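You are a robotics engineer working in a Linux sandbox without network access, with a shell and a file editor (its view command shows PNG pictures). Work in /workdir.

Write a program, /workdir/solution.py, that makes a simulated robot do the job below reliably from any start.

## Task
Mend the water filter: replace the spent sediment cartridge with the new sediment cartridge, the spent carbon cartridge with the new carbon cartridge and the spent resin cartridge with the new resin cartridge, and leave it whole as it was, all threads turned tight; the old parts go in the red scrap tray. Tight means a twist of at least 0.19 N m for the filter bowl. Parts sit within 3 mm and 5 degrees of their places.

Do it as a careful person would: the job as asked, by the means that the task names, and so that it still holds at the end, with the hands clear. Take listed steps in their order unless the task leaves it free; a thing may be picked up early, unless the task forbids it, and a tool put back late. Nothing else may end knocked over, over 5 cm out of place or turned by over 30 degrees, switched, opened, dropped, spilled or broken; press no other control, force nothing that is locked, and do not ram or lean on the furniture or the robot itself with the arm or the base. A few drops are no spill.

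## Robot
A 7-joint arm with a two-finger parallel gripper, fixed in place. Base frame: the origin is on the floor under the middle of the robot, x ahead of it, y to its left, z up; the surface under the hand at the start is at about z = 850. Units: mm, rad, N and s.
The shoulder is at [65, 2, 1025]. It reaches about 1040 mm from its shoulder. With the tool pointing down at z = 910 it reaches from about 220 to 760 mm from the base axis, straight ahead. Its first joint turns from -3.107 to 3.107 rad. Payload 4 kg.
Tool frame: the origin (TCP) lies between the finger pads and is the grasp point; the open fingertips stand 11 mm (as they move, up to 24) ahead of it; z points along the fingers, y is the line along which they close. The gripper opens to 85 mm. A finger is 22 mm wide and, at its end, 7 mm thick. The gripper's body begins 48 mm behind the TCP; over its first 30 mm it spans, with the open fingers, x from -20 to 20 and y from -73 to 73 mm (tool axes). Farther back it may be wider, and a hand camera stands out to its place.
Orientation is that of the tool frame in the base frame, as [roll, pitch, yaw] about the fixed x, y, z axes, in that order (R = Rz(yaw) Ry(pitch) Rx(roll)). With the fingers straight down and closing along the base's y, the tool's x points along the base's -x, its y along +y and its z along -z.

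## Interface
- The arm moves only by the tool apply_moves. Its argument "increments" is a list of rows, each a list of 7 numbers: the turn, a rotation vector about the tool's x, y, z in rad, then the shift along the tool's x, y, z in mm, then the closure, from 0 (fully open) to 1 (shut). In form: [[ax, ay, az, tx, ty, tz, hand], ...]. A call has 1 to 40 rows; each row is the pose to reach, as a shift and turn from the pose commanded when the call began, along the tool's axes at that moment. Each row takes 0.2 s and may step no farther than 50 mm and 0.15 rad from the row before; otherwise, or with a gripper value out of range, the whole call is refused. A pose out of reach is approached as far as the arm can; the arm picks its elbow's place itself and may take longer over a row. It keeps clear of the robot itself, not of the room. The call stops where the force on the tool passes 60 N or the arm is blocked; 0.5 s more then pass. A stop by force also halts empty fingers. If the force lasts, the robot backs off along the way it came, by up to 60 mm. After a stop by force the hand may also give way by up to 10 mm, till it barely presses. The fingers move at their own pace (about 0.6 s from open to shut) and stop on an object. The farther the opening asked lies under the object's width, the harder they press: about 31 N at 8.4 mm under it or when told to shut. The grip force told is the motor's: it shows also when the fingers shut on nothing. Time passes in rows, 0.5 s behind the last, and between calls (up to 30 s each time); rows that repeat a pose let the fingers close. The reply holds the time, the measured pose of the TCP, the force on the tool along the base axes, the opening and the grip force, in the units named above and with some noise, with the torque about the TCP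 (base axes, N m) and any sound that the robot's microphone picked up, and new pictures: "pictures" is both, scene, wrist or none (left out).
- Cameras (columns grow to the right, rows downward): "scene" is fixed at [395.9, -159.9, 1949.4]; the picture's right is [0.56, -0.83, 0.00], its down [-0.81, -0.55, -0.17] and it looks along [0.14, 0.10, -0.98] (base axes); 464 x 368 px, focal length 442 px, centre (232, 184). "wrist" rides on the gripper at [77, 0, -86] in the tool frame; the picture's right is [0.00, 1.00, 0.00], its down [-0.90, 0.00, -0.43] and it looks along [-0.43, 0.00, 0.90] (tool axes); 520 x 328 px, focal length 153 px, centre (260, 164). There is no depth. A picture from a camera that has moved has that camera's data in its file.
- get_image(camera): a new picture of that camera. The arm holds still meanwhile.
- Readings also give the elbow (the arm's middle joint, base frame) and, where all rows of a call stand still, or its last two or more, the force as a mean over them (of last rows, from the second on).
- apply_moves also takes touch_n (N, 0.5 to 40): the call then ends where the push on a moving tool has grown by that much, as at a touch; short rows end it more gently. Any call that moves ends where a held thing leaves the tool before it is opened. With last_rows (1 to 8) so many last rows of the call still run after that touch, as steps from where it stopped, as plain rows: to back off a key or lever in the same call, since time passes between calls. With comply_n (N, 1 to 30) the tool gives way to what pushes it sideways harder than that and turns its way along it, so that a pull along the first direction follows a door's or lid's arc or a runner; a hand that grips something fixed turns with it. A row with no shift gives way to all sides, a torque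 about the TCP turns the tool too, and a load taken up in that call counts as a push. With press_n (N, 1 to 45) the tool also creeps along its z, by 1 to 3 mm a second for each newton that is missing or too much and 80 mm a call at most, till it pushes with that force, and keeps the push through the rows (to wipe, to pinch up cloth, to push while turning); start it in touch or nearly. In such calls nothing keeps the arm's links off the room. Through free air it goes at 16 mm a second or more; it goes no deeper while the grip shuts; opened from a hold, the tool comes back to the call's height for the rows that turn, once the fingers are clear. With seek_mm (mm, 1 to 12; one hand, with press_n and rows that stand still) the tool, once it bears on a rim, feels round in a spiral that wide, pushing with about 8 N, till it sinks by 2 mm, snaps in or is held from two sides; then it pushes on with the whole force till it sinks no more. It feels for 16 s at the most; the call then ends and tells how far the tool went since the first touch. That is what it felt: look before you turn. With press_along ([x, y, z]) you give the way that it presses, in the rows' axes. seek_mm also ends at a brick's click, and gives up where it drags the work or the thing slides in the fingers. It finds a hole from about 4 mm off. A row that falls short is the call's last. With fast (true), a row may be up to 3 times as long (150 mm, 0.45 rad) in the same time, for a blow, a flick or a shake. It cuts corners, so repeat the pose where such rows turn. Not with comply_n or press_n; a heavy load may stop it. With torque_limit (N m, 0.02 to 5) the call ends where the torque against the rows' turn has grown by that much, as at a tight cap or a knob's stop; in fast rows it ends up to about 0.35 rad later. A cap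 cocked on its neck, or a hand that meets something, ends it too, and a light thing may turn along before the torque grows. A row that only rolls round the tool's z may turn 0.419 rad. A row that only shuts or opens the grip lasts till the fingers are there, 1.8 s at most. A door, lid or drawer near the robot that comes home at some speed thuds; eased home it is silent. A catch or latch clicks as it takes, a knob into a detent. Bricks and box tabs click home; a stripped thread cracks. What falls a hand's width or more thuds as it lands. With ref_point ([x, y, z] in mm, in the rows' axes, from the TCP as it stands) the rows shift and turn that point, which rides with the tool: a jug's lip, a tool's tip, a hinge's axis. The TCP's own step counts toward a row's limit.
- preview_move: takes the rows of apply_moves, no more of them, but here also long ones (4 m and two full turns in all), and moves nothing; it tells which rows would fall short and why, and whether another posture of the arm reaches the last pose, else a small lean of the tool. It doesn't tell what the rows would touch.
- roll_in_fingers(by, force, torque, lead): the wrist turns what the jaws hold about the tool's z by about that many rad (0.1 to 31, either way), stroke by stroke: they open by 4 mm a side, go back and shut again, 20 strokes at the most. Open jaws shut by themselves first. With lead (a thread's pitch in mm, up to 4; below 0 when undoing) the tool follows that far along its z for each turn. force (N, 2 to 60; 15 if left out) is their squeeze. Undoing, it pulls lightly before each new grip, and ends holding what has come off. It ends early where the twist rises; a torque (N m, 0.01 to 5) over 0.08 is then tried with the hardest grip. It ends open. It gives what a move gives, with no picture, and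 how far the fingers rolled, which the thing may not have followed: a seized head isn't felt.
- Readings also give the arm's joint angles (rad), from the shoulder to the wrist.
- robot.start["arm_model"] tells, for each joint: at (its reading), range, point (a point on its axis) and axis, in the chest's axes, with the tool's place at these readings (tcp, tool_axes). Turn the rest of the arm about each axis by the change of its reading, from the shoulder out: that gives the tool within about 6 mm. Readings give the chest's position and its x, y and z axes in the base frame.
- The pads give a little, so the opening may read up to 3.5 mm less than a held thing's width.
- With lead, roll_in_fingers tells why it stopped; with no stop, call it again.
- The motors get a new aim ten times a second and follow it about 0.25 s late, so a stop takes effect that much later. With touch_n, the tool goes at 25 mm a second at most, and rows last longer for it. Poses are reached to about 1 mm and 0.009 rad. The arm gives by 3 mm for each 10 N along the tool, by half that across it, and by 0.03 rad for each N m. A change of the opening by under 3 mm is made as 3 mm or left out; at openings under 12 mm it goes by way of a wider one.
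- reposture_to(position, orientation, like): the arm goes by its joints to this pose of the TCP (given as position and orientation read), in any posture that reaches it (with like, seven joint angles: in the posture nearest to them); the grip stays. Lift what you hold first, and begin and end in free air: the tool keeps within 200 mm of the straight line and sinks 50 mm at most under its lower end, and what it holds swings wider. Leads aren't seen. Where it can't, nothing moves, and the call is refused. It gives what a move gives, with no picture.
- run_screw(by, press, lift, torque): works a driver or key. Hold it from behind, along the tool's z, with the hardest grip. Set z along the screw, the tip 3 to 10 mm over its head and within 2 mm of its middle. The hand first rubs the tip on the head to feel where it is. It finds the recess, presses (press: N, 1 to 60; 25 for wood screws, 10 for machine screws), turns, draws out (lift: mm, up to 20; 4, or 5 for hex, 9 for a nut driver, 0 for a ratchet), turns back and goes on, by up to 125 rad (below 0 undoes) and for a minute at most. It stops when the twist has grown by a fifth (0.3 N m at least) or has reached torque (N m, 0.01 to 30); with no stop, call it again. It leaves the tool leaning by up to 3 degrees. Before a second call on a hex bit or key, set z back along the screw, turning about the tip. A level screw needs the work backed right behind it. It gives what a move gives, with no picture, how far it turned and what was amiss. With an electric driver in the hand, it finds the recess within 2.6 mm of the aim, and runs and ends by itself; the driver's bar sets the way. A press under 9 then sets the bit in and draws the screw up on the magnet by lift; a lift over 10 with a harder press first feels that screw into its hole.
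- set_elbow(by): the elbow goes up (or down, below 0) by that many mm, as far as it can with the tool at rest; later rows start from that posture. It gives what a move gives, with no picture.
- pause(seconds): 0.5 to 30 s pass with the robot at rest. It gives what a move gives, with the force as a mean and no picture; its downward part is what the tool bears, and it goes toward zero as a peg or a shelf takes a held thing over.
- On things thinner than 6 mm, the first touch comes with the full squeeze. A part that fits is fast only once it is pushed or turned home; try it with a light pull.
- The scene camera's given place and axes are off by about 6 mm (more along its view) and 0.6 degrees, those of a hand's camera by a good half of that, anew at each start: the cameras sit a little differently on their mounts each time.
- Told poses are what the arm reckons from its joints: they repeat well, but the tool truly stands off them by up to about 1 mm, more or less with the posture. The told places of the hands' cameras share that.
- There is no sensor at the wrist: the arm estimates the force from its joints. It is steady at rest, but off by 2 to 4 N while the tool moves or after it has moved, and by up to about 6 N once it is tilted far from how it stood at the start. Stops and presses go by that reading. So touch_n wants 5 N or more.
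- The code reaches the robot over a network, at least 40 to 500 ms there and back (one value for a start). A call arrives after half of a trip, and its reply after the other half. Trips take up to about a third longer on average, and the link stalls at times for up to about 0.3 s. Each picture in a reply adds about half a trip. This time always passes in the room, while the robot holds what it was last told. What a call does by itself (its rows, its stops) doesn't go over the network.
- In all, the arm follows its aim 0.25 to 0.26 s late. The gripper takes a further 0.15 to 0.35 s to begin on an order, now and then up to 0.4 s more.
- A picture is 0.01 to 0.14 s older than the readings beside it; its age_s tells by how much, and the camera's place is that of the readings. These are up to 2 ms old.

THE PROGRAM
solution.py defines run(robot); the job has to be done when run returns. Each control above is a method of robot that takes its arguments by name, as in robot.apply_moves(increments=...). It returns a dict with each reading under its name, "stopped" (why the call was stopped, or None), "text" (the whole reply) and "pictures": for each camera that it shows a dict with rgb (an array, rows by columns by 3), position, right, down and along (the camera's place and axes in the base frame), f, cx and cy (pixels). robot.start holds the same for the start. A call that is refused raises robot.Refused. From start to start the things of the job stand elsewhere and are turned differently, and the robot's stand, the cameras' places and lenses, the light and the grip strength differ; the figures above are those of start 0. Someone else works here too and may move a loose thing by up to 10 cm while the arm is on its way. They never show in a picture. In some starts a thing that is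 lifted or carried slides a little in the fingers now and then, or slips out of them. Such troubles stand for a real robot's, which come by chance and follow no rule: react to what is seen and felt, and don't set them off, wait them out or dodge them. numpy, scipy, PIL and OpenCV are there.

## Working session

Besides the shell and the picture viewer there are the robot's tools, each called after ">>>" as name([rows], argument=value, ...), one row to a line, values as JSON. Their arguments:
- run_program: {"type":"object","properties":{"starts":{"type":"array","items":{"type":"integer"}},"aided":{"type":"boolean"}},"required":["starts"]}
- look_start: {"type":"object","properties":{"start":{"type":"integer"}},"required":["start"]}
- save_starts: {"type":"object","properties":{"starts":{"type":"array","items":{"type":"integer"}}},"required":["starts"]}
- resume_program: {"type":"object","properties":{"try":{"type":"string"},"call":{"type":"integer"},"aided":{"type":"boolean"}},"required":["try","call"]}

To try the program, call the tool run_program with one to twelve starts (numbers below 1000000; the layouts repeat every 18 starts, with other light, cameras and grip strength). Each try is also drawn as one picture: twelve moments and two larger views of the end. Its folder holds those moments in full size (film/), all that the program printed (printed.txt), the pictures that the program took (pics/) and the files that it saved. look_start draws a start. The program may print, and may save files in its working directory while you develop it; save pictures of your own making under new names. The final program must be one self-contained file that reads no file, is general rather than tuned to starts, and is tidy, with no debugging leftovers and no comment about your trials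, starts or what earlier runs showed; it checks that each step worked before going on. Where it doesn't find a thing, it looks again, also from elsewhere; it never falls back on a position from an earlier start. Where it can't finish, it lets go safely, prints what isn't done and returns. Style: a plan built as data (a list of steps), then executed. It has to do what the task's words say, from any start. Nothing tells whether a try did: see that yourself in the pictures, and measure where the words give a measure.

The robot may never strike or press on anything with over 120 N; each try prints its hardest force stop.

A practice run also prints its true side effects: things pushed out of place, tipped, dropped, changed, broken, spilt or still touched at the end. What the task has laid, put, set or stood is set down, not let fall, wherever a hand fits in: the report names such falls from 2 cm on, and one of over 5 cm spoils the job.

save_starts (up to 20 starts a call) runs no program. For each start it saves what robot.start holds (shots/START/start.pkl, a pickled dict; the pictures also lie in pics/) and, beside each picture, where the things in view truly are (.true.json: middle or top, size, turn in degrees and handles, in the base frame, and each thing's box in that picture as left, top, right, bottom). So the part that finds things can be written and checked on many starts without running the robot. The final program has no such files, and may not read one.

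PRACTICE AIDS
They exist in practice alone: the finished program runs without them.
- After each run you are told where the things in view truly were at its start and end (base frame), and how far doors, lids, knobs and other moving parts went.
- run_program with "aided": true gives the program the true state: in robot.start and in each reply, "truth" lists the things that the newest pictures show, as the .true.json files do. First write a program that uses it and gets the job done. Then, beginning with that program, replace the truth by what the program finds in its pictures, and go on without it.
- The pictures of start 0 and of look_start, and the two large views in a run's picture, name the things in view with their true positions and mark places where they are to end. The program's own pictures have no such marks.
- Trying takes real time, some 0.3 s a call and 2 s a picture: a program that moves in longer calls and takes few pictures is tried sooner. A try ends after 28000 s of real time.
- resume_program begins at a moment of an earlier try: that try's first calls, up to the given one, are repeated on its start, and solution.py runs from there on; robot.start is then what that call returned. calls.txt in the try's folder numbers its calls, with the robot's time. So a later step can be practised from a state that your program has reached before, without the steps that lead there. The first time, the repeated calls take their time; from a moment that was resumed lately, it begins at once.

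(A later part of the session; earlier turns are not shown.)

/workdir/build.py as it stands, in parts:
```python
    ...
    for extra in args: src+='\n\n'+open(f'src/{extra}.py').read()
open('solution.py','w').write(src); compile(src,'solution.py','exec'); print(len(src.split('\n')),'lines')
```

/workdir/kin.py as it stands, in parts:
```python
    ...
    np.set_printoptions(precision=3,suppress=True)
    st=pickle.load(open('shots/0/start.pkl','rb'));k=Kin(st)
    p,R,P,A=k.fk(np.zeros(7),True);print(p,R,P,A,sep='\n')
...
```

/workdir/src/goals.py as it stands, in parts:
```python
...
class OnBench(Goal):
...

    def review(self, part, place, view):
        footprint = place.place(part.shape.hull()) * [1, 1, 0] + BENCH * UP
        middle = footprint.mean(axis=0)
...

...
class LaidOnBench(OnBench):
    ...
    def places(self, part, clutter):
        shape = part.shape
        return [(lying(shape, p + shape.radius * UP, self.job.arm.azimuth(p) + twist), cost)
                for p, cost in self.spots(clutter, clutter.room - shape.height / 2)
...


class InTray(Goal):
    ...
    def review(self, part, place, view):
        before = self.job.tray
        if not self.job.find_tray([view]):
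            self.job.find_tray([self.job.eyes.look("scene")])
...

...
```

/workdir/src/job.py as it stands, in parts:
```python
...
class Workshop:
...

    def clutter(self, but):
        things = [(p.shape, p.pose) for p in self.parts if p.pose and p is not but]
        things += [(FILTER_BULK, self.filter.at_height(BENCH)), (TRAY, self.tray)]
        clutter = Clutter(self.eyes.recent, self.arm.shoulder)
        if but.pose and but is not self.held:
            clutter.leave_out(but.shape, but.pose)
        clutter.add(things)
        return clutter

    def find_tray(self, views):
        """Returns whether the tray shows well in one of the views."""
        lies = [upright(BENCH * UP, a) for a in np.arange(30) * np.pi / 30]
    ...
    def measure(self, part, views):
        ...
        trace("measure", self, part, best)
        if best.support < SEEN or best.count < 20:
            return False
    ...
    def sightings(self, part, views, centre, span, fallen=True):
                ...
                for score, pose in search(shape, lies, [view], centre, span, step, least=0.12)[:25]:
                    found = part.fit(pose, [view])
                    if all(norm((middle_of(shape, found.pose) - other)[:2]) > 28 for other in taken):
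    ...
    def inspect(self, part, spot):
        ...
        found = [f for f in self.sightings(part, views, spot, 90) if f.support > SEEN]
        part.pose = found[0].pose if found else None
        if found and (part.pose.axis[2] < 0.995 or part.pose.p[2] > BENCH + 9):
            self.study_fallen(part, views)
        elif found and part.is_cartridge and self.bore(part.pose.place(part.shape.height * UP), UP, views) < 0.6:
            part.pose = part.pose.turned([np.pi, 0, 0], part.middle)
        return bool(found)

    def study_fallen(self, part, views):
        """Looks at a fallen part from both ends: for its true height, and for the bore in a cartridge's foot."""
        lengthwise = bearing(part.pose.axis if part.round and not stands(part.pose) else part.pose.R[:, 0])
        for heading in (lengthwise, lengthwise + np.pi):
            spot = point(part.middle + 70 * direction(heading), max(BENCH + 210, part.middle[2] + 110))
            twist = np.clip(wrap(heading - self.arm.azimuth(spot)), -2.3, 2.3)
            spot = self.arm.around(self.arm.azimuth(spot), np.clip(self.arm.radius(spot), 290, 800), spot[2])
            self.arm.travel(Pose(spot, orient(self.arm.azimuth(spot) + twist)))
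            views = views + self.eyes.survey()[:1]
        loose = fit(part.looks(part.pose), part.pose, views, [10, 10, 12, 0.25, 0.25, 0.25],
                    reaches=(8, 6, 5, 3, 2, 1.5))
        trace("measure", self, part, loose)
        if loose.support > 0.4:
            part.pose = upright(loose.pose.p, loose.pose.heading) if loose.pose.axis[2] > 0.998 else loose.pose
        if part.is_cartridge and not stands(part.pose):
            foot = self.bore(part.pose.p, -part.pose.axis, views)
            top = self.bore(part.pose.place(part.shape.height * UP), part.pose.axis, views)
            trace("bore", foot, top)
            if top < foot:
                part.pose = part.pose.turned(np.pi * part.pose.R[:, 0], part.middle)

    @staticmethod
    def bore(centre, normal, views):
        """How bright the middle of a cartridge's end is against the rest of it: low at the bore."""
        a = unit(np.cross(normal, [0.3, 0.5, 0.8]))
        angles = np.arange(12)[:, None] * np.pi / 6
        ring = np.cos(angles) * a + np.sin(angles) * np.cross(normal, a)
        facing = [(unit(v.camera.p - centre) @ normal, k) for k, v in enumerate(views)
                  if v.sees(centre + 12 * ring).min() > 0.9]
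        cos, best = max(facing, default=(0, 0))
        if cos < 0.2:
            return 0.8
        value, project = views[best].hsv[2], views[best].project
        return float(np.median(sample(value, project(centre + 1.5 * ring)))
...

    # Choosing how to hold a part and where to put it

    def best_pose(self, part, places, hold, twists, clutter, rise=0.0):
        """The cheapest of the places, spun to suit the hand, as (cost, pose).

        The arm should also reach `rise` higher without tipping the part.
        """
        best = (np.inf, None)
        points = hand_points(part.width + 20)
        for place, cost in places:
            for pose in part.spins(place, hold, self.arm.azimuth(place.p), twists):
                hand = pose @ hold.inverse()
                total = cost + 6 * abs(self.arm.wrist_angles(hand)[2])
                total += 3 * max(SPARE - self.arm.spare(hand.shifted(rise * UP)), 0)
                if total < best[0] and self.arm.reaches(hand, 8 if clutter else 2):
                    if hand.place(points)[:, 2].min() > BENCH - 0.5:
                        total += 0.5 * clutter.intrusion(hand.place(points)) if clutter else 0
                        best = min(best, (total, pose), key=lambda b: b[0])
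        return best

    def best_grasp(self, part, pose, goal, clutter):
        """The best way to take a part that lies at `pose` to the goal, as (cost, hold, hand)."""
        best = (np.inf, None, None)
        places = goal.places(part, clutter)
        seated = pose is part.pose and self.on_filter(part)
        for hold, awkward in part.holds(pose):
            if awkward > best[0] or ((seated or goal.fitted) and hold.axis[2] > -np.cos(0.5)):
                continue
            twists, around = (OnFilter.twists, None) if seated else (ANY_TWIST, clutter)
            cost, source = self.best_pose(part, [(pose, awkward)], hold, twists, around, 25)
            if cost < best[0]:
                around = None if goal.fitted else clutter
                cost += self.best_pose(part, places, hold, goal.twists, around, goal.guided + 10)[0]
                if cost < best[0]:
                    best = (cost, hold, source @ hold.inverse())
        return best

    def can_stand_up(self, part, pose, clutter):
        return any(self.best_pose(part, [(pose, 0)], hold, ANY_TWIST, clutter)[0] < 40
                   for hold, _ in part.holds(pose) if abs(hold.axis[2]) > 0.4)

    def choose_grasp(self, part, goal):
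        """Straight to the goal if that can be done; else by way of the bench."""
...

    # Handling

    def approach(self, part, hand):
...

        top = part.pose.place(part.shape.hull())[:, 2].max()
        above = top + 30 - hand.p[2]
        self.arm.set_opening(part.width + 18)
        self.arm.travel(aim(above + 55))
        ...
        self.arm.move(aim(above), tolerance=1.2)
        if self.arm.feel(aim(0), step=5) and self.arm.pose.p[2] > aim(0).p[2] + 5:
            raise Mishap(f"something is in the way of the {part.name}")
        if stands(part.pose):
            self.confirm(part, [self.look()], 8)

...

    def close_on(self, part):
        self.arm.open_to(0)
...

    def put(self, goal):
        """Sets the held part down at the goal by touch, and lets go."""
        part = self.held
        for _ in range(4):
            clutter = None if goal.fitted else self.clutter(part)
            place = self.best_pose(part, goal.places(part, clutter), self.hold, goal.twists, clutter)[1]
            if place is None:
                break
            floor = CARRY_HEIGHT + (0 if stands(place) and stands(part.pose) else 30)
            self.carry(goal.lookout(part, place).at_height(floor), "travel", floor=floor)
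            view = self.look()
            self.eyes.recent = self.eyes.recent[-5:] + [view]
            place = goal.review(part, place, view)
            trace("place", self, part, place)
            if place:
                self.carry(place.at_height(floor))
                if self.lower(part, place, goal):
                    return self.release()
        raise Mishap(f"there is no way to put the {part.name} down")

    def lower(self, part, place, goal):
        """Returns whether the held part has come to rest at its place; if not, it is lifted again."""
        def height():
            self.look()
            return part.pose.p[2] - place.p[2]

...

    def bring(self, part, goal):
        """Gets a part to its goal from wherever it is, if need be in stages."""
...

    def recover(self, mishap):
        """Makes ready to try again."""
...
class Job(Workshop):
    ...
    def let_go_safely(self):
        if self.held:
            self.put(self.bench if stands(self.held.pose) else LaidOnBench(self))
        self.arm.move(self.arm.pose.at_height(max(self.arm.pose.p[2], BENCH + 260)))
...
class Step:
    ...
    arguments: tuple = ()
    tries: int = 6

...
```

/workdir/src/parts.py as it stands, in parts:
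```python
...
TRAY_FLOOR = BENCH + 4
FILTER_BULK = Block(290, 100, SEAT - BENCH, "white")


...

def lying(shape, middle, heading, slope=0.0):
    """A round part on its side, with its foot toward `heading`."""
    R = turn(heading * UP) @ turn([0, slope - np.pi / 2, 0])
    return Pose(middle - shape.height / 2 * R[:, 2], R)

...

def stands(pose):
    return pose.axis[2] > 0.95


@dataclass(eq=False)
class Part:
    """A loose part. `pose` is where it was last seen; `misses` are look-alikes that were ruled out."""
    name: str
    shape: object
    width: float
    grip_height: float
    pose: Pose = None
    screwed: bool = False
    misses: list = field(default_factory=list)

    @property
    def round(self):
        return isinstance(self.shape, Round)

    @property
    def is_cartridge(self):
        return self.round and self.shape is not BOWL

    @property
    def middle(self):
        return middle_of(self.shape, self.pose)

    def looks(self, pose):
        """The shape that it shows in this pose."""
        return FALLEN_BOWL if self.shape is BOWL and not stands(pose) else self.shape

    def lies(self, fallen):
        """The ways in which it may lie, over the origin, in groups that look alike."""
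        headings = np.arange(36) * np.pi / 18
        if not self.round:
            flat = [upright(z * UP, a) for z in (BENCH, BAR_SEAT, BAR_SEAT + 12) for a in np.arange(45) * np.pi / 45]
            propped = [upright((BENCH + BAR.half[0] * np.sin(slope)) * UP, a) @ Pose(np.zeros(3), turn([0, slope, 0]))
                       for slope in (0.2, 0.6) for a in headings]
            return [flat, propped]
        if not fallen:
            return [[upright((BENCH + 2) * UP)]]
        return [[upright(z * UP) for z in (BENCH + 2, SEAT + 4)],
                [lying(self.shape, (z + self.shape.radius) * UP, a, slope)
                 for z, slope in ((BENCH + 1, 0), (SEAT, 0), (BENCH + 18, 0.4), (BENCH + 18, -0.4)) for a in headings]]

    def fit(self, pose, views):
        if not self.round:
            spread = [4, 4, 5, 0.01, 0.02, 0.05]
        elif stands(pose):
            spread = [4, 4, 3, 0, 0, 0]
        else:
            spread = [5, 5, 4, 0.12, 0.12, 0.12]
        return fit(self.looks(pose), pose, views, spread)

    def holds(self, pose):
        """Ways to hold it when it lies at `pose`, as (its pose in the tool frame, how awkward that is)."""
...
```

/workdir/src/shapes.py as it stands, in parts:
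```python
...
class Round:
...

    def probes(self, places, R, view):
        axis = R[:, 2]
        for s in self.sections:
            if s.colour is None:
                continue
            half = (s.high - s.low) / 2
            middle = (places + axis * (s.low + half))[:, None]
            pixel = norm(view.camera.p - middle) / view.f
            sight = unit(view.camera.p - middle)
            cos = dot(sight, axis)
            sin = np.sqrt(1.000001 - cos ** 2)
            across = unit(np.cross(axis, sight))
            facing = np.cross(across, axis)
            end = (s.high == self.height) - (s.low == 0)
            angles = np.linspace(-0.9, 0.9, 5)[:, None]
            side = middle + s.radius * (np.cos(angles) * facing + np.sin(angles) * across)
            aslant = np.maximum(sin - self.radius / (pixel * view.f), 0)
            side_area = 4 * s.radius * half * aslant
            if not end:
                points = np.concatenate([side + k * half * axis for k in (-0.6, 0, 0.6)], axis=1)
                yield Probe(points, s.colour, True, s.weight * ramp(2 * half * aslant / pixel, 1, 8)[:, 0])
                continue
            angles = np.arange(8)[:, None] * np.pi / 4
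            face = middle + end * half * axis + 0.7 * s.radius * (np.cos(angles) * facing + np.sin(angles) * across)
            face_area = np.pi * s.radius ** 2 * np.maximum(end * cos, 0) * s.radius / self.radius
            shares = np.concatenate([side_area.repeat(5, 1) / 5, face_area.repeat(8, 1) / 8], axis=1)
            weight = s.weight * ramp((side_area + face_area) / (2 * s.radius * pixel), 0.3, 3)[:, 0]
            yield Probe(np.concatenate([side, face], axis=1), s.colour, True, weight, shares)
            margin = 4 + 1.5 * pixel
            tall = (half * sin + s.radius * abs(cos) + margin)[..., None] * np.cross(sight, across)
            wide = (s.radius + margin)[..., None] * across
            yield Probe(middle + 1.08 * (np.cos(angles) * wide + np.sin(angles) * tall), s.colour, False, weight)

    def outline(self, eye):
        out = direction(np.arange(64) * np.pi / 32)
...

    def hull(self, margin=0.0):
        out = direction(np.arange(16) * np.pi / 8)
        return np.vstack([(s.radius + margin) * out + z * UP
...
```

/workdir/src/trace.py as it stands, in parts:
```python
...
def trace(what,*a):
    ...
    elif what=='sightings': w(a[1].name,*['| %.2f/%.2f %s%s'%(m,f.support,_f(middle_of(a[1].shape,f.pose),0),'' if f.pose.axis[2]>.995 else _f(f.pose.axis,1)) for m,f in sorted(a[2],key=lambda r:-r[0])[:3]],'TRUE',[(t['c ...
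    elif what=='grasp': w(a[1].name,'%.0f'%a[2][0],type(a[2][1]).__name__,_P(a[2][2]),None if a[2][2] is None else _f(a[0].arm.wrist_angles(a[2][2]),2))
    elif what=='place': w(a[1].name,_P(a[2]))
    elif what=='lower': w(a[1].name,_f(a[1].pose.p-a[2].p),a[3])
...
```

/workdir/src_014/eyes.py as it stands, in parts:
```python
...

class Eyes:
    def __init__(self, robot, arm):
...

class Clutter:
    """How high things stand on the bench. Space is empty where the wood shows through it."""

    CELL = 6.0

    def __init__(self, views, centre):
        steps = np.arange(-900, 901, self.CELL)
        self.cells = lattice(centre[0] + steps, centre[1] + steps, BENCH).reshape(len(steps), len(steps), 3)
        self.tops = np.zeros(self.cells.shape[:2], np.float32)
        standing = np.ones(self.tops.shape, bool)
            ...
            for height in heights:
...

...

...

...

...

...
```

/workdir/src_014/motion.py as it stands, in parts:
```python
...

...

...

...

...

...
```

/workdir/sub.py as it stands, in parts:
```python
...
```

```bash
cd /workdir && cat > last.py <<'E'
"""last.py RUN:x,y,z[:pic]... : crops round a place from the last wrist picture that looks down on it"""
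import sys
from t10 import *
ims=[];lab=[]
for a in sys.argv[1:]:
    run,p,*rest=a.split(':'); p=vec(p.replace(',',' '))
    fs=[f for f in pics(run) if 'wrist' in f]
    if rest: fs=[f for f in pics(run)[:int(rest[0])] if 'wrist' in f]
    for f in fs[::-1]:
        v=filev(f,85,mount_of(run)); d=v.camera.p-p
        if v.sees(p[None])[0]>.9 and 230<d[2]<330 and norm(d[:2])<110: break
    ims.append(crop(v,p,75,3)); lab.append(run)
sheet(ims,'v/a.png',3,1,lab)
E
python3 last.py 015_start1:519,-275,877 015_start5:540,-63,876 015_start9:629,-95,869 015_start3:423,-27,867 015_start12:714,-163,877 015_start8:595,-239,869
```

```text
(no output)
```

View /workdir/v/a.png

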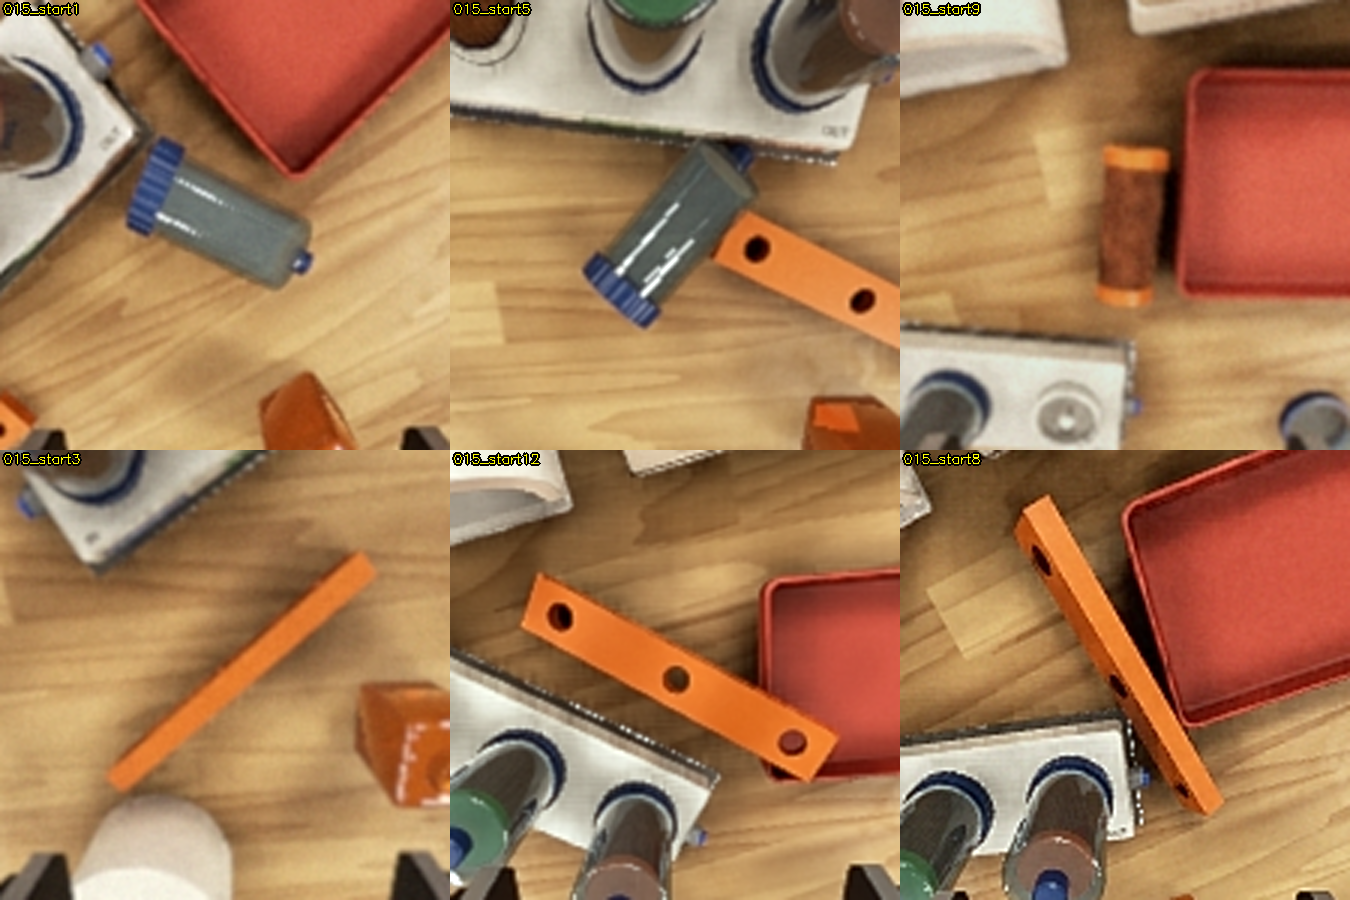

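```bash
cd /workdir && python3 - <<'E'
from t10 import *
ims=[];lab=[]
for run,p,t0,t1 in (('015_start9',(629,-95,869),224,256),('015_start8',(662,307,871),250,278)):
    for l in open(f'runs/{run}/log.txt'):
        w=l.split()
        if w[1]=='view' and w[3]=='wrist' and t0<float(w[0])<t1:
            v=filev(pics(run)[int(w[5])-1],85,mount_of(run)); ims.append(crop(v,p,36,3)); lab.append(str((v.camera.p-p).round().astype(int).tolist()))
sheet(ims,'v/a.png',6,1,lab)
E
```

```text
(no output)
```

View /workdir/v/a.png

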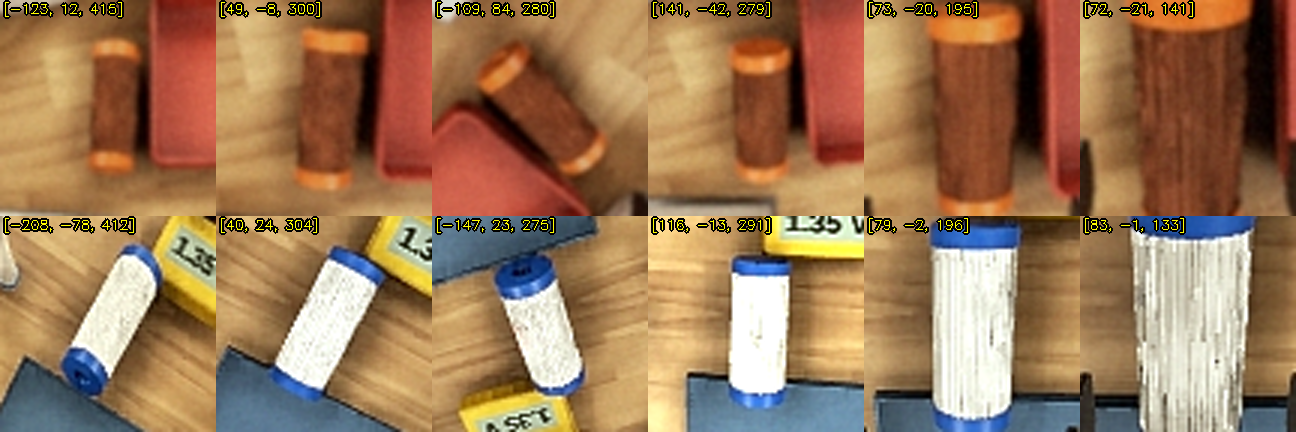

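```bash
cd /workdir && python3 - <<'E'
import pickle
print(pickle.load(open('shots/0/start.pkl','rb'))['arm_model']['range'][5])
from sub import sub
def between(path,a,b,new):
    s=open(f'src/{path}.py').read(); i=s.index(a); j=s.index(b,i) if b else len(s)
    open(f'src/{path}.py','w').write(s[:i]+new+s[j:])
# ---- motion
sub('motion','self.bend_limit = model["range"][5][1]','self.bend_limit = model["range"][5][1] - 0.15')
sub('motion','0.35 < bend < self.bend_limit - 0.08','0.35 < bend < self.bend_limit')
between('motion','    def within_reach','    # Paths','''    def within_reach(self, hand, about=TIPS, spare=SPARE, overbend=0.0):
        """The pose, tipped toward the shoulder about a point of the tool as little as it takes."""
        pivot = hand.place(about)
        axis = direction(self.azimuth(pivot) - np.pi / 2)
        for tip in np.arange(0, 1.2, 0.01):
            tipped = hand.turned(axis * tip, pivot)
            if self.spare(tipped) >= spare and self.overbend(tipped) <= overbend:
                break
        return tipped

    def overbend(self, hand):
        return max(self.wrist_angles(hand)[1] - self.bend_limit, 0)

''')
sub('motion','''        if self.spare(end) < 2:''','''        if self.spare(end) < 2 or self.overbend(end) > 0.06:''')
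sub('motion','''SPARE) - 0.5
''','''SPARE) - 0.5
        overbends = np.array([self.overbend(start), self.overbend(end)]) + 0.005
''')
sub('motion','about, spares @ [1 - s, s])','about, spares @ [1 - s, s], overbends @ [1 - s, s])')
between('motion','    def press_down','    def twist','''    def press_down(self, force, by=np.zeros(3), **options):
        """Bears down with a force, standing still or sliding along."""
        poses = [self.pose.shifted(s * by) for s in np.linspace(0, 1, 4 + int(norm(by) / 3))]
        self.follow(poses, press_n=force, press_along=[float(v) for v in -self.pose.R[2]], **options)

''')
# ---- shapes
between('shapes','''    def probes(self, places, R, view):
        (a, b), z''','    def hull(self, margin=0.0):\n        a, b','''    def probes(self, places, R, view):
        middle = (places + R[:, 2] * self.height / 2)[:, None]
        sight = unit(view.camera.p - middle)
        across = unit(np.cross(sight, R[:, 0]))
        a, b = self.half[0], abs(across @ R[:, 1:]) @ [self.half[1], self.height / 2]
        gap = 7 + 2 * np.median(norm(view.camera.p - places)) / view.f

        def spread(lengths, widths, beyond=0):
            x, y, _ = lattice(lengths, widths, 0).T[..., None]
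            return middle + x * R[:, 0] + (y * b[..., None] + np.sign(y) * beyond) * across

        yield Probe(spread(np.linspace(6 - a, a - 6, 13), (-0.7, 0.7)), self.colour, True)
        yield Probe(spread(np.linspace(-a, a, 9), (-1, 1), gap), self.colour, False)
        yield Probe(spread((-a - gap - 2, a + gap + 2), (-0.5, 0, 0.5)), self.colour, False, 0.7)
        if len(self.holes):
            facing = ramp(sight[:, 0] @ R[:, 2], 0.3, 0.6)
            yield Probe(places[:, None] + self.holes @ R.T, self.colour, False, 0.5 * facing)

    def outline(self, eye):
        middle = self.height / 2 * UP
        half = point(self.half, self.height / 2)
        axes, sight = np.eye(3), eye - middle
        for along, first, second in ((0, 1, 2), (1, 0, 2), (2, 0, 1)):
            steps = np.arange(3 - half[along], half[along] - 2, 4)[:, None] * axes[along]
            for u, v, _ in lattice((-1, 1), (-1, 1), 0):
                border = (u * sight[first] > half[first]) != (v * sight[second] > half[second])
                if border and abs(unit(sight)[along]) < 0.8:
                    points = middle + steps + half * (u * axes[first] + v * axes[second])
                    yield self.colour, points, np.tile(axes[along], (len(points), 1)), middle + steps
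        out = direction(np.arange(20) * np.pi / 10)
        for hole in self.holes if unit(sight)[2] > 0.3 else ():
            yield self.colour, hole + self.hole_radius * out, np.cross(UP, out), hole + 2 * self.hole_radius * out

''')
# ---- eyes
between('eyes','class Clutter','','''class Clutter:
    """How high things stand on the bench. Space is empty where the wood shows through it."""

    CELL = 6.0
    FINE = 3    # known things are drawn this many times finer

    def __init__(self, views, centre):
        steps = np.arange(-900, 901, self.CELL)
        self.cells = lattice(centre[0] + steps, centre[1] + steps, BENCH).reshape(len(steps), len(steps), 3)
        self.tops = np.zeros(self.cells.shape[:2], np.float32)
        self.known = np.zeros((self.FINE * len(steps),) * 2, np.float32)
        standing = np.ones(self.tops.shape, bool)
        for ground, heights in (("wood", range(0, 36, 12)), ("wood or red", range(36, 260, 12))):
            masks = [cv2.erode(cv2.medianBlur(view.colour(ground), 5), np.ones((5, 5))) for view in views]
            for height in heights:
                points = self.cells[standing] + height * UP
                shown = [sample(mask, view.project(points)) for mask, view in zip(masks, views)]
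                standing[standing] = np.max(shown, axis=0) < 0.5
                self.tops[standing] = height + 6
        self.bare = self.tops == 0
        for view in views[-2:]:
            doubt = (view.sees(self.cells) > 0.9) & (view.shows("wood", self.cells) < 0.15)
            self.bare &= cv2.medianBlur(doubt.astype(np.uint8), 3) == 0

    def add(self, things):
        """Puts in known things, and works out how much bare wood there is round each cell."""
        for shape, pose in things:
            self.known = np.maximum(self.known, self.heights_of(shape, pose, fine=self.FINE))
        free = self.bare & (self.known[::self.FINE, ::self.FINE] == 0)
        self.room = self.CELL * cv2.distanceTransform(free.astype(np.uint8), cv2.DIST_L2, 5)

    def heights_of(self, shape, pose, margin=0.0, fine=1):
        corners = pose.place(shape.hull(margin))
        heights = np.zeros(np.multiply(fine, self.tops.shape), np.float32)
        outline = cv2.convexHull(np.rint(fine * self.index(corners)).astype(np.int32))
        return cv2.fillConvexPoly(heights, outline, float(corners[:, 2].max() - BENCH))

    def index(self, points):
        return (points - self.cells[0, 0])[..., 1::-1] / self.CELL

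    def leave_out(self, shape, pose, margin):
        self.tops[self.heights_of(shape, pose, margin) > 0] = 0

    def intrusion(self, points):
        """How deep the points lie in what stands on the bench; a clash with a known thing counts far more."""
        index, heights = self.index(points), points[..., 2] - BENCH
        seen, known = sample(self.tops, index), sample(self.known, self.FINE * index)
        depth = np.clip(seen - heights, 0, 30) * (seen > 3) + 3 * np.clip(known - heights, 0, 30) * (known > 3)
        return depth.sum(axis=-1) + CLASH * (known > np.maximum(heights, 3)).any(axis=-1)
''')
sub('eyes','class Eyes:','CLASH = 1000.0\n\n\nclass Eyes:')
# ---- parts
sub('parts','''FILTER_BULK = Block(290, 100, SEAT - BENCH, "white")
''','''TRAY_WALLS = ([(Block(208, 6, 30, "red"), Pose(np.array([0, y, 0]))) for y in (-62, 62)]
              + [(Block(6, 128, 30, "red"), Pose(np.array([x, 0, 0]))) for x in (-102, 102)])
FILTER_BASE = [Block(272, 96, SEAT - BENCH, "white"), Block(300, 24, SEAT - BENCH, "white")]
''')
sub('parts','''def stands(pose):
    return pose.axis[2] > 0.95
''','''def stands(pose):
    return pose.axis[2] > 0.95


def level(pose):
    return pose.axis[2] > 0.995


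def resting(shape, R):
    """A shape in this orientation, with its middle over the origin and its lowest point on the bench."""
    pose = Pose(-shape.height / 2 * R[:, 2], R)
    return pose.shifted((BENCH - pose.place(shape.hull())[:, 2].min()) * UP)
''')
between('parts','    screwed: bool','    @property\n    def round','''    screwed: bool = False
    cramped: bool = False       # whether the fingers met something beside it
    misses: list = field(default_factory=list)

''')
between('parts','    def looks(','','''    @property
    def top(self):
        return self.pose.place(self.shape.hull())[:, 2].max()

    @property
    def lengthwise(self):
        """The heading along which it lies."""
        return bearing(self.pose.axis if self.round and not stands(self.pose) else self.pose.R[:, 0])

    def looks(self, pose):
        """The shape that it shows in this pose."""
        return FALLEN_BOWL if self.shape is BOWL and not stands(pose) else self.shape

    def lies(self, fallen):
        """The ways in which it may lie, over the origin, in groups that look alike."""
        def tilted(tilts):
            return [resting(self.shape, turn(heading * UP) @ turn(tilt))
                    for tilt in tilts for heading in np.arange(40) * np.pi / 20]

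        if not self.round:
            return [[upright(z * UP, a) for z in (BENCH, BAR_SEAT, BAR_SEAT + 12) for a in np.arange(45) * np.pi / 45],
                    tilted([(0, 0.2, 0), (0, 0.6, 0), (1.0, 0, 0), (np.pi / 2, 0, 0)])]
        if not fallen:
            return [[upright((BENCH + 2) * UP)]]
        sides = tilted([(0, -np.pi / 2 + slope, 0) for slope in (0, -0.4, 0.4)])
        return [[upright(z * UP) for z in (BENCH + 2, SEAT + 4)],
                sides + [lie.shifted((SEAT - BENCH) * UP) for lie in sides[:40]]]

    def fit(self, pose, views, studied=True):
        if not level(pose):
            spread = [5, 5, 0.5, 0, 0, 0.08] if studied else [5, 5, 4, 0.12, 0.12, 0.12]
        else:
            spread = [4, 4, 3, 0, 0, 0] if self.round else [4, 4, 5, 0.01, 0.02, 0.05]
        return fit(self.looks(pose), pose, views, spread)

    def holds(self, pose):
        """Ways to hold it when it lies at `pose`, as (its pose in the tool frame, how awkward that is)."""
        if not self.round:
            leans = (0, 0.2, -0.2, 0.4, -0.4) if abs(pose.R[2, 1]) < 0.5 else ()
            return [(Pose(self.grip_height * UP, orient(side, lean)).inverse(), 150 * abs(lean))
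                    for lean in leans for side in (0, np.pi)]
        if stands(pose):
            return [(Pose(self.grip_height * UP, orient(0, lean)).inverse(), 60 * lean)
                    for lean in (0, 0.15, 0.3, 0.45, 0.6, 0.75)]
        if pose.axis[2] < -0.8:
            return [(Pose(14 * UP, orient(0, lean)).inverse(), 0) for lean in (2.3, -2.3)]
        grips = [(lean, along) for lean in (-0.7, -0.85, -1.0, 0.85, 1.05) for along in (78, 66)]
        grips += [(lean, along) for lean in (-1.3, 1.3, -np.pi / 2, np.pi / 2) for along in (32, 50, 72)]
        return [(Pose(np.array([-np.sign(lean) * raised, 0, along]), orient(0, lean)).inverse(), 2 * raised)
                for lean, along in grips for raised in (np.clip(BENCH + 28 - pose.place(along * UP)[2], 0, 13), 13)]

    def spins(self, pose, hold, azimuth, twists):
        """The poses of the part, all alike to look at, from which the hand may pick its heading."""
        if not self.round:
            return [pose]
        if abs(pose.axis[2]) > 0.8:
            sides = [direction(azimuth + twist) for twist in twists]
        else:
            sides = [turn(roll * pose.axis) @ UP * -np.sign(hold.R[2, 0]) for roll in (0, -0.15, 0.15, -0.3, 0.3)]
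        return [spun(pose, np.cross(pose.axis, side)) for side in sides]
''')
sub('parts','''def lying(shape, middle, heading, slope=0.0):
    """A round part on its side, with its foot toward `heading`."""
    R = turn(heading * UP) @ turn([0, slope - np.pi / 2, 0])
    return Pose(middle - shape.height / 2 * R[:, 2], R)''','''def lying(shape, spot, heading):
    """A round part on its side over a spot, with its foot toward `heading`."""
    R = turn(heading * UP) @ turn([0, -np.pi / 2, 0])
    return Pose(spot + shape.radius * UP - shape.height / 2 * R[:, 2], R)''')
# ---- goals
between('goals','''        shape = part.shape
        return [(lying''','    def review(self, part, place, view):\n        before = self.job.tray','''        places = [(lying(part.shape, p, self.job.arm.azimuth(p) + twist), cost)
                  for p, cost in self.spots(clutter, clutter.room - part.shape.height / 2)
                  for twist in np.arange(-1.8, 1.9, 0.6)]
        return [(pose, cost + self.job.cost_to_stand_up(part, pose, clutter)) for pose, cost in places]


class InTray(Goal):
    """In the red scrap tray: standing, or lying if it has fallen over."""

    def places(self, part, clutter):
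        tray, shape = self.job.tray.at_height(TRAY_FLOOR), part.shape
        axis = lattice(0, 0, np.linspace(0, shape.height, 5))
        taken = [p.pose.place(axis) for p in self.job.parts if p is not part and p.pose and self.holds(p)]
        if stands(part.pose):
            poses = [upright(tray.place(offset)) for offset in lattice((-66, 0, 66), (-22, 0, 22), 0)]
        else:
            poses = [lying(shape, tray.place([x, 0, 0]), tray.heading + side)
                     for x in (-56, -28, 0, 28, 56) for side in (-np.pi / 2, np.pi / 2)]
        places = []
        for pose in poses:
            middle = middle_of(shape, pose)
            gap = min([norm((pose.place(axis)[:, None] - other)[..., :2]).min() for other in taken] + [60])
            aside = abs(tray.inverse().place(middle)[0])
            if gap > 44:
                places.append((pose, 2 * (60 - gap) + 0.1 * self.job.arm.radius(middle) - 0.5 * aside))
        return places

''')
sub('goals','''        before = self.job.tray
        if not self.job.find_tray([view]):''','''        before = self.job.tray
        if not self.job.find_tray([view]):''')
# ---- job
between('job','    def clutter(self, but)','    def find_tray','''    def clutter(self, but):
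        clutter = Clutter(self.eyes.recent, self.arm.shoulder)
        if but is not self.held:
            clutter.leave_out(but.shape, but.pose, 10)
        clutter.leave_out(TRAY, self.tray, -1)
        clutter.add([(p.shape, p.pose) for p in self.parts if p.pose and p is not but]
                    + [(block, self.filter.at_height(BENCH)) for block in FILTER_BASE]
                    + [(wall, self.tray @ pose) for wall, pose in TRAY_WALLS])
        return clutter

''')
sub('job','if best.support < SEEN or best.count < 20:','if best.support < (SEEN if level(pose) else 0.7 * SEEN) or best.count < 20:')
sub('job','found = part.fit(pose, [view])','found = part.fit(pose, [view], studied=False)')
between('job','        part.pose = found[0].pose if found else None\n        if found and (','    # Choosing how to hold','''        part.pose = found[0].pose if found else None
        if found and (not level(part.pose) or part.pose.p[2] > BENCH + 9):
            self.study_fallen(part, views)
        elif found and part.is_cartridge and self.bore(part.pose.place(part.shape.height * UP), UP, views) < 0.6:
            part.pose = part.pose.turned([np.pi, 0, 0], part.middle)
        return bool(found)

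    def study_fallen(self, part, views):
        """Looks at a fallen part from both ends: for its true height, and for the bore in a cartridge's foot."""
        self.find_tray(views)
        for heading in (part.lengthwise, part.lengthwise + np.pi):
            spot = part.middle + (140 if part.is_cartridge else 70) * direction(heading)
            azimuth = self.arm.azimuth(spot)
            spot = self.arm.around(azimuth, np.clip(self.arm.radius(spot), 290, 800), max(BENCH + 210, part.top + 70))
            self.arm.travel(Pose(spot, orient(azimuth + np.clip(wrap(heading - azimuth), -2.3, 2.3))))
            views = views + self.eyes.survey()[:1]
        loose = fit(part.looks(part.pose), part.pose, views, [10, 10, 12, 0.25, 0.25, 0.25],
                    reaches=(8, 6, 5, 3, 2, 1.5))
        trace("measure", self, part, loose)
        if loose.support > 0.4:
            part.pose = upright(loose.pose.p, loose.pose.heading) if level(loose.pose) else loose.pose
        if part.is_cartridge and not stands(part.pose):
            foot = self.bore(part.pose.p, -part.pose.axis, views)
            top = self.bore(part.pose.place(part.shape.height * UP), part.pose.axis, views)
            trace("bore", foot, top)
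            if top < foot:
                part.pose = part.pose.turned(np.pi * part.pose.R[:, 0], part.middle)

    @staticmethod
    def bore(centre, normal, views):
        """How bright the middle of a cartridge's end is against the rest of it: low at the bore."""
        a = unit(np.cross(normal, [0.3, 0.5, 0.8]))
        angles = np.arange(12)[:, None] * np.pi / 6
        ring = np.cos(angles) * a + np.sin(angles) * np.cross(normal, a)
        facing = [(unit(v.camera.p - centre) @ normal, k) for k, v in enumerate(views)
                  if v.sees(centre + 12 * ring).min() > 0.9]
        cos, best = max(facing, default=(0, 0))
        if cos < 0.2:
            return 0.88
        value, project = views[best].hsv[2], views[best].project
        middle = sample(value, project(centre + np.vstack([1.5 * ring, 4 * ring])))
        return float(np.percentile(middle, 20) / np.median(sample(value, project(centre + 12 * ring))))

''')
between('job','    def best_pose(','    # Handling','''    def best_pose(self, part, places, hold, twists, clutter, rise=0.0):
        """The cheapest of the places, spun to suit the hand, as (cost, pose).

        The arm should also reach `rise` higher without tipping the part.
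        """
        best = (np.inf, None)
        for place, cost in places:
            points = hand_points(part.width + (20 if level(place) else 14))
            for pose in part.spins(place, hold, self.arm.azimuth(place.p), twists) if cost < best[0] else ():
                hand = pose @ hold.inverse()
                higher = hand.shifted(rise * UP)
                total = cost + 6 * abs(self.arm.wrist_angles(hand)[2]) + 100 * abs(hand.R[2, 1])
                total += 3 * max(SPARE - self.arm.spare(higher), 0) + 600 * self.arm.overbend(higher)
                if total < best[0] and hand.axis[2] < -0.42 and self.arm.reaches(hand, 8 if clutter else 2):
                    if hand.place(points)[:, 2].min() > BENCH - 0.5:
                        total += clutter.intrusion(hand.place(points)) if clutter else 0
                        best = min(best, (total, pose), key=lambda b: b[0])
        return best

    def ways(self, part, goal, clutter):
        """The goal and the detours by way of the bench, each with its places."""
        ways = [(goal, 0), (self.bench, 150)]
        if part.round and not stands(part.pose):
            ways.append((LaidOnBench(self), 250))
        return [(way, [(pose, cost + detour) for pose, cost in way.places(part, clutter)]) for way, detour in ways]

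    def best_way(self, part, hold, ways, clutter):
        """Where a part that is held like this is best put, as (cost, way, pose)."""
        best = (np.inf, None, None)
        for way, places in ways:
            if not way.fitted or hold.axis[2] < -np.cos(0.5):
                cost, pose = self.best_pose(part, [place for place in places if place[1] < best[0]], hold,
                                            way.twists, None if way.fitted else clutter, way.guided + 10)
                best = min(best, (cost, way, pose), key=lambda b: b[0])
        return best

    def cost_to_stand_up(self, part, pose, clutter):
        return min(self.best_pose(part, [(pose, awkward)], hold, ANY_TWIST, clutter, 25)[0]
                   for hold, awkward in part.holds(pose)[:20:4])

    def choose_grasp(self, part, goal):
        """The hand's best pose to take a part toward its goal, as (cost, hand)."""
        clutter = self.clutter(part)
        ways, seated = self.ways(part, goal, clutter), self.on_filter(part)
        twists, around = (OnFilter.twists, None) if seated else (ANY_TWIST, clutter)
        best = (np.inf, None)
        for hold, awkward in part.holds(part.pose):
            if not seated or hold.axis[2] < -np.cos(0.5):
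                cost, source = self.best_pose(part, [(part.pose, awkward)], hold, twists, around, 25)
                if cost < best[0]:
                    cost += self.best_way(part, hold, ways, clutter)[0]
                    best = min(best, (cost, source @ hold.inverse()), key=lambda b: b[0])
        trace("grasp", self, part, best)
        return best

''')
sub('job','''        top = part.pose.place(part.shape.hull())[:, 2].max()
        above = top + 30 - hand.p[2]
        self.arm.set_opening(part.width + 18)''','''        above = part.top + 30 - hand.p[2]
        self.arm.set_opening(part.width + (18 if level(planned) else 12))''')
sub('job','''aim(0).p[2] + 5:
            raise''','''aim(0).p[2] + 5:
            part.cramped = True
            raise''')
sub('job','''        if stands(part.pose):
            self.confirm(part, [self.look()], 8)''','''        if level(planned):
            self.confirm(part, [self.look()], 8)''')
sub('job','''    def close_on(self, part):''','''    def nudge(self, part):
        """Rolls, tips or drags a fallen part toward its freer side, under the shut fingertips."""
        clutter, middle, along = self.clutter(part), part.middle, direction(part.lengthwise)
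        bottom = middle.copy()
        bottom[2] -= min(part.top - middle[2], part.shape.radius) - 8
        gaps = np.arange(4, 41, 2.0)

        def room(side):
            line = bottom + np.linspace(-40, 40, 9)[:, None] * along
            blocked = clutter.intrusion(line + (part.shape.radius + gaps)[:, None, None] * side) > 15
            return np.append(gaps[blocked], 40)[0]

        def hand(side, heading):
            return self.arm.within_reach(Pose(point(middle - 8 * side, part.top + TIPS[2]), orient(heading)))

        def awkward(pose):
            return clutter.intrusion(pose.place(hand_points(0)) + 3 * UP) + 40 * abs(self.arm.wrist_angles(pose)[2])

        side = max((np.cross(UP, along), np.cross(along, UP)),
                   key=lambda s: room(s) - 0.1 * abs(self.arm.radius(middle + 40 * s) - 480))
        start = min((hand(side, bearing(side) + a) for a in (0, np.pi)), key=awkward)
        trace("nudge", part.name, side.round(2), room(side), room(-side))
        self.arm.set_opening(0)
        self.arm.travel(start.shifted(15 * UP))
        if self.arm.feel(start.shifted((middle[2] - part.top) * UP), step=2):
            self.arm.press_down(6, by=np.clip(2 * room(side) - 22, 12, 36) * side)
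        self.rise()
        part.cramped = False
        self.inspect(part, middle)

    def close_on(self, part):''')
between('job','    def put(self, goal):','    def lower(','''    def put(self, goal):
        """Sets the held part down by touch, at the goal or on the way to it, and lets go."""
        part = self.held
        for _ in range(4):
            clutter = self.clutter(part)
            _, way, place = self.best_way(part, self.hold, self.ways(part, goal, clutter), clutter)
            if place is None:
                break
            floor = CARRY_HEIGHT + max(pose.p[2] - pose.place(part.shape.hull())[:, 2].min()
                                       for pose in (part.pose, place))
            self.carry(way.lookout(part, place).at_height(floor), "travel", floor=floor)
            view = self.look()
            self.eyes.recent = self.eyes.recent[-5:] + [view]
            place = way.review(part, place, view)
            trace("place", self, part, place, way)
            if place:
                self.carry(place.at_height(floor))
                if self.lower(part, place, way):
                    self.release()
                    if way is not goal and part.pose:
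                        self.inspect(part, part.middle)
                    return
        raise Mishap(f"there is no way to put the {part.name} down")

''')
sub('job','''        top = part.pose.place(part.shape.hull())[:, 2].max()
        self.arm.move(self.arm.pose.at_height(max(top + 70, BENCH + 140)), step=15)''','''        self.arm.move(self.arm.pose.at_height(max(part.top + 70, BENCH + 140)), step=15)''')
between('job','    def bring(self','    def recover(','''    def pick(self, part, goal):
        """Takes a part and lifts it off its place; a fallen one may have to be nudged clear instead."""
        load = self.arm.load
        if part.screwed:
            self.unscrew(part)
        else:
            cost, hand = self.choose_grasp(part, goal)
            loose = not (stands(part.pose) if part.round else self.on_filter(part))
            if loose and (part.cramped or cost > CLASH):
                return self.nudge(part)
            if hand is None:
                raise Mishap(f"the {part.name} is out of reach")
            self.approach(part, hand)
            self.close_on(part)
        self.lift_off(load)

    def bring(self, part, goal):
        """Gets a part to its goal from wherever it is, if need be in stages."""
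        for _ in range(8):
            if self.held is not part:
                if part.pose is None:
                    self.locate(part)
                if goal.holds(part):
                    return
                self.pick(part, goal)
            if self.held:
                self.put(goal)
        raise Mishap(f"the {part.name} does not get to its place")

''')
sub('job','self.put(self.bench if stands(self.held.pose) else LaidOnBench(self))','self.put(self.bench)')
sub('job','tries: int = 6','tries: int = 8')
sub('trace',"type(a[2][1]).__name__,_P(a[2][2]),None if a[2][2] is None else _f(a[0].arm.wrist_angles(a[2][2]),2))","_P(a[2][1]),None if a[2][1] is None else _f(a[0].arm.wrist_angles(a[2][1]),2))")
sub('trace',"w(a[1].name,_P(a[2]))","w(a[1].name,_P(a[2]),type(a[3]).__name__)")
E
python3 build.py drop; grep -n "def room\|\.tops\|FILTER_BULK" src/*.py | grep -v "^src/eyes"
```

```text
[-2.04204, 2.04204]
1960 lines
src/job.py:339:        def room(side):
```

```bash
cd /workdir && cat > off.py <<'E'
"""offline access to a dev run: job state + views"""
import os,sys,glob,json,re,time,types,io,numpy as np
from PIL import Image
S=types.ModuleType('solution'); sys.modules['solution']=S
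os.makedirs('/tmp/off',exist_ok=True); src=open('/workdir/solution.py').read(); os.chdir('/tmp/off'); exec(compile(src,'solution.py','exec'),S.__dict__); os.chdir('/workdir')
S._LOG=sys.stdout; S._T['robot']=None
globals().update({k:v for k,v in S.__dict__.items() if not k.startswith('__')})
def views(run,mounts=None):
    """(call, camera, loader) of all pictures"""
    files=sorted(glob.glob(f'runs/{run}/pics/*.png'))[2:]; op=85; out=[]
    for l in open(f'runs/{run}/log.txt'):
        w=l.split()
        if len(w)<3: continue
        if w[1]=='arm': op=float(re.search(r' o([\d.]+) ',l).group(1))
        if w[1]=='view' and w[2][0]=='#': out.append((int(w[2][1:]),w[3],files[int(w[5])-1],op))
    return out
def load_view(entry,mount):
    _,cam,f,op=entry
    j=json.load(open(f.replace('.png','.json'))); j['rgb']=np.array(Image.open(f).convert('RGB'))
    g=bench_gain(j['rgb']); v=View(j,g if g is not None else np.ones(3),mount[cam],[])
    if cam=='wrist':
        c=Pose(np.array([77.,0,-86]),np.array([[0,1,0],[-.9017,0,-.4323],[-.4323,0,.9017]]).T)
        v.hand=v.told@c.inverse(); v.cover([v.hand.place(b) for b in finger_blocks(op)])
    return v
def state(run,call):
    job,title,S._T['truth']=S._Up(open(f'runs/{run}/state_{call}.pkl','rb')).load()
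    vs=[e for e in views(run) if e[0]<=call]
    pairs=[e for k,e in enumerate(vs) if e[1]=='scene' or (k+1<len(vs) and vs[k+1][1]=='scene')]
    job.eyes.recent=[load_view(e,job.eyes.mount) for e in pairs[-6:]]
    return job
def calls(run): return sorted(int(f.split('_')[-1][:-4]) for f in glob.glob(f'runs/{run}/state_*.pkl'))
E
cat > t12.py <<'E'
from off import *
for run,k,get,goal in (('015_start1',-3,lambda j:j.bowls['sediment'],'bench'),('015_start5',-3,lambda j:j.bowls['sediment'],'bench'),('015_start9',-3,lambda j:j.spent['resin'],'tray'),('015_start12',-3,lambda j:j.bar,'bench'),('015_start13',-1,None,0),('015_start3',-3,None,0),('015_start8',5,None,0)):
    print(run,calls(run)); 
    if not get: continue
    job=state(run,calls(run)[k]); part=get(job); t=time.time()
    cost,hand=job.choose_grasp(part,job.bench if goal=='bench' else InTray(job)); print('   %.1fs'%(time.time()-t), hand and (hand.inverse()@part.pose).inverse().p.round())
for run,lo,hi in (('015_start3',20,45),('015_start8',20,34)):
    job=state(run,19); job.bar.pose=None
    for e in views(run):
        if lo<e[0]<hi:
            t=time.time(); print(e[:2],end=''); job.sightings(job.bar,[load_view(e,job.eyes.mount)],job.arm.shoulder,920)
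    print('%.1fs'%(time.time()-t))
E
python3 t12.py 2>&1 | cut -c1-175 | sed 's/TRUE.*//'
```

```text
015_start1 [0, 4, 15, 18, 30, 39, 41, 97, 120, 127, 134, 141, 148]
   0.0 grasp sediment bowl 102 [509.5 -281.3 888.9] ax[0.500 0.321 -0.804] [0.83 0.93 2.05]
   1.9s [13. -0. 66.]
015_start5 [0, 4, 15, 18, 40, 42, 98, 119, 140, 147, 154, 161]
   0.0 grasp sediment bowl 353 [523.3 -45.2 878.2] ax[-0.010 0.010 -1.000] [0.01 0.91 -0.68]
   1.2s [ 0. -0. 32.]
015_start9 [0, 4, 15, 18, 40, 42, 108, 123, 149, 159, 169, 180, 191]
   0.0 grasp spent resin cartridge 90 [613.7 -95.1 882.9] ax[-0.155 0.335 -0.929] [0.27 1.50 0.17]
   1.1s [12.  4. 32.]
015_start12 [0, 4, 15, 18, 30, 46, 47, 48, 49, 50]
   0.0 grasp steady bar 254 [715.2 -159.9 893.9] ax[-0.008 0.047 -0.999] [0.04 1.50 1.11]
   0.8s [ 0.  0. 26.]
015_start13 [0, 4, 15, 18, 40, 42, 98, 127, 132, 137, 142, 147, 189, 230]
015_start3 [0, 4, 15, 18, 30, 72, 107, 145, 181, 217]
015_start8 [0, 4, 15, 18, 30, 39, 41, 107, 132, 147, 173, 175]
Traceback (most recent call last):
  File "/workdir/t12.py", line 8, in <module>
    job=state(run,19); job.bar.pose=None
  File "/workdir/off.py", line 26, in state
    job,title,S._T['truth']=S._Up(open(f'runs/{run}/state_{call}.pkl','rb')).load()
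                                  ~~~~^^^^^^^^^^^^^^^^^^^^^^^^^^^^^^^^^^^^^
FileNotFoundError: [Errno 2] No such file or directory: 'runs/015_start3/state_19.pkl'
```

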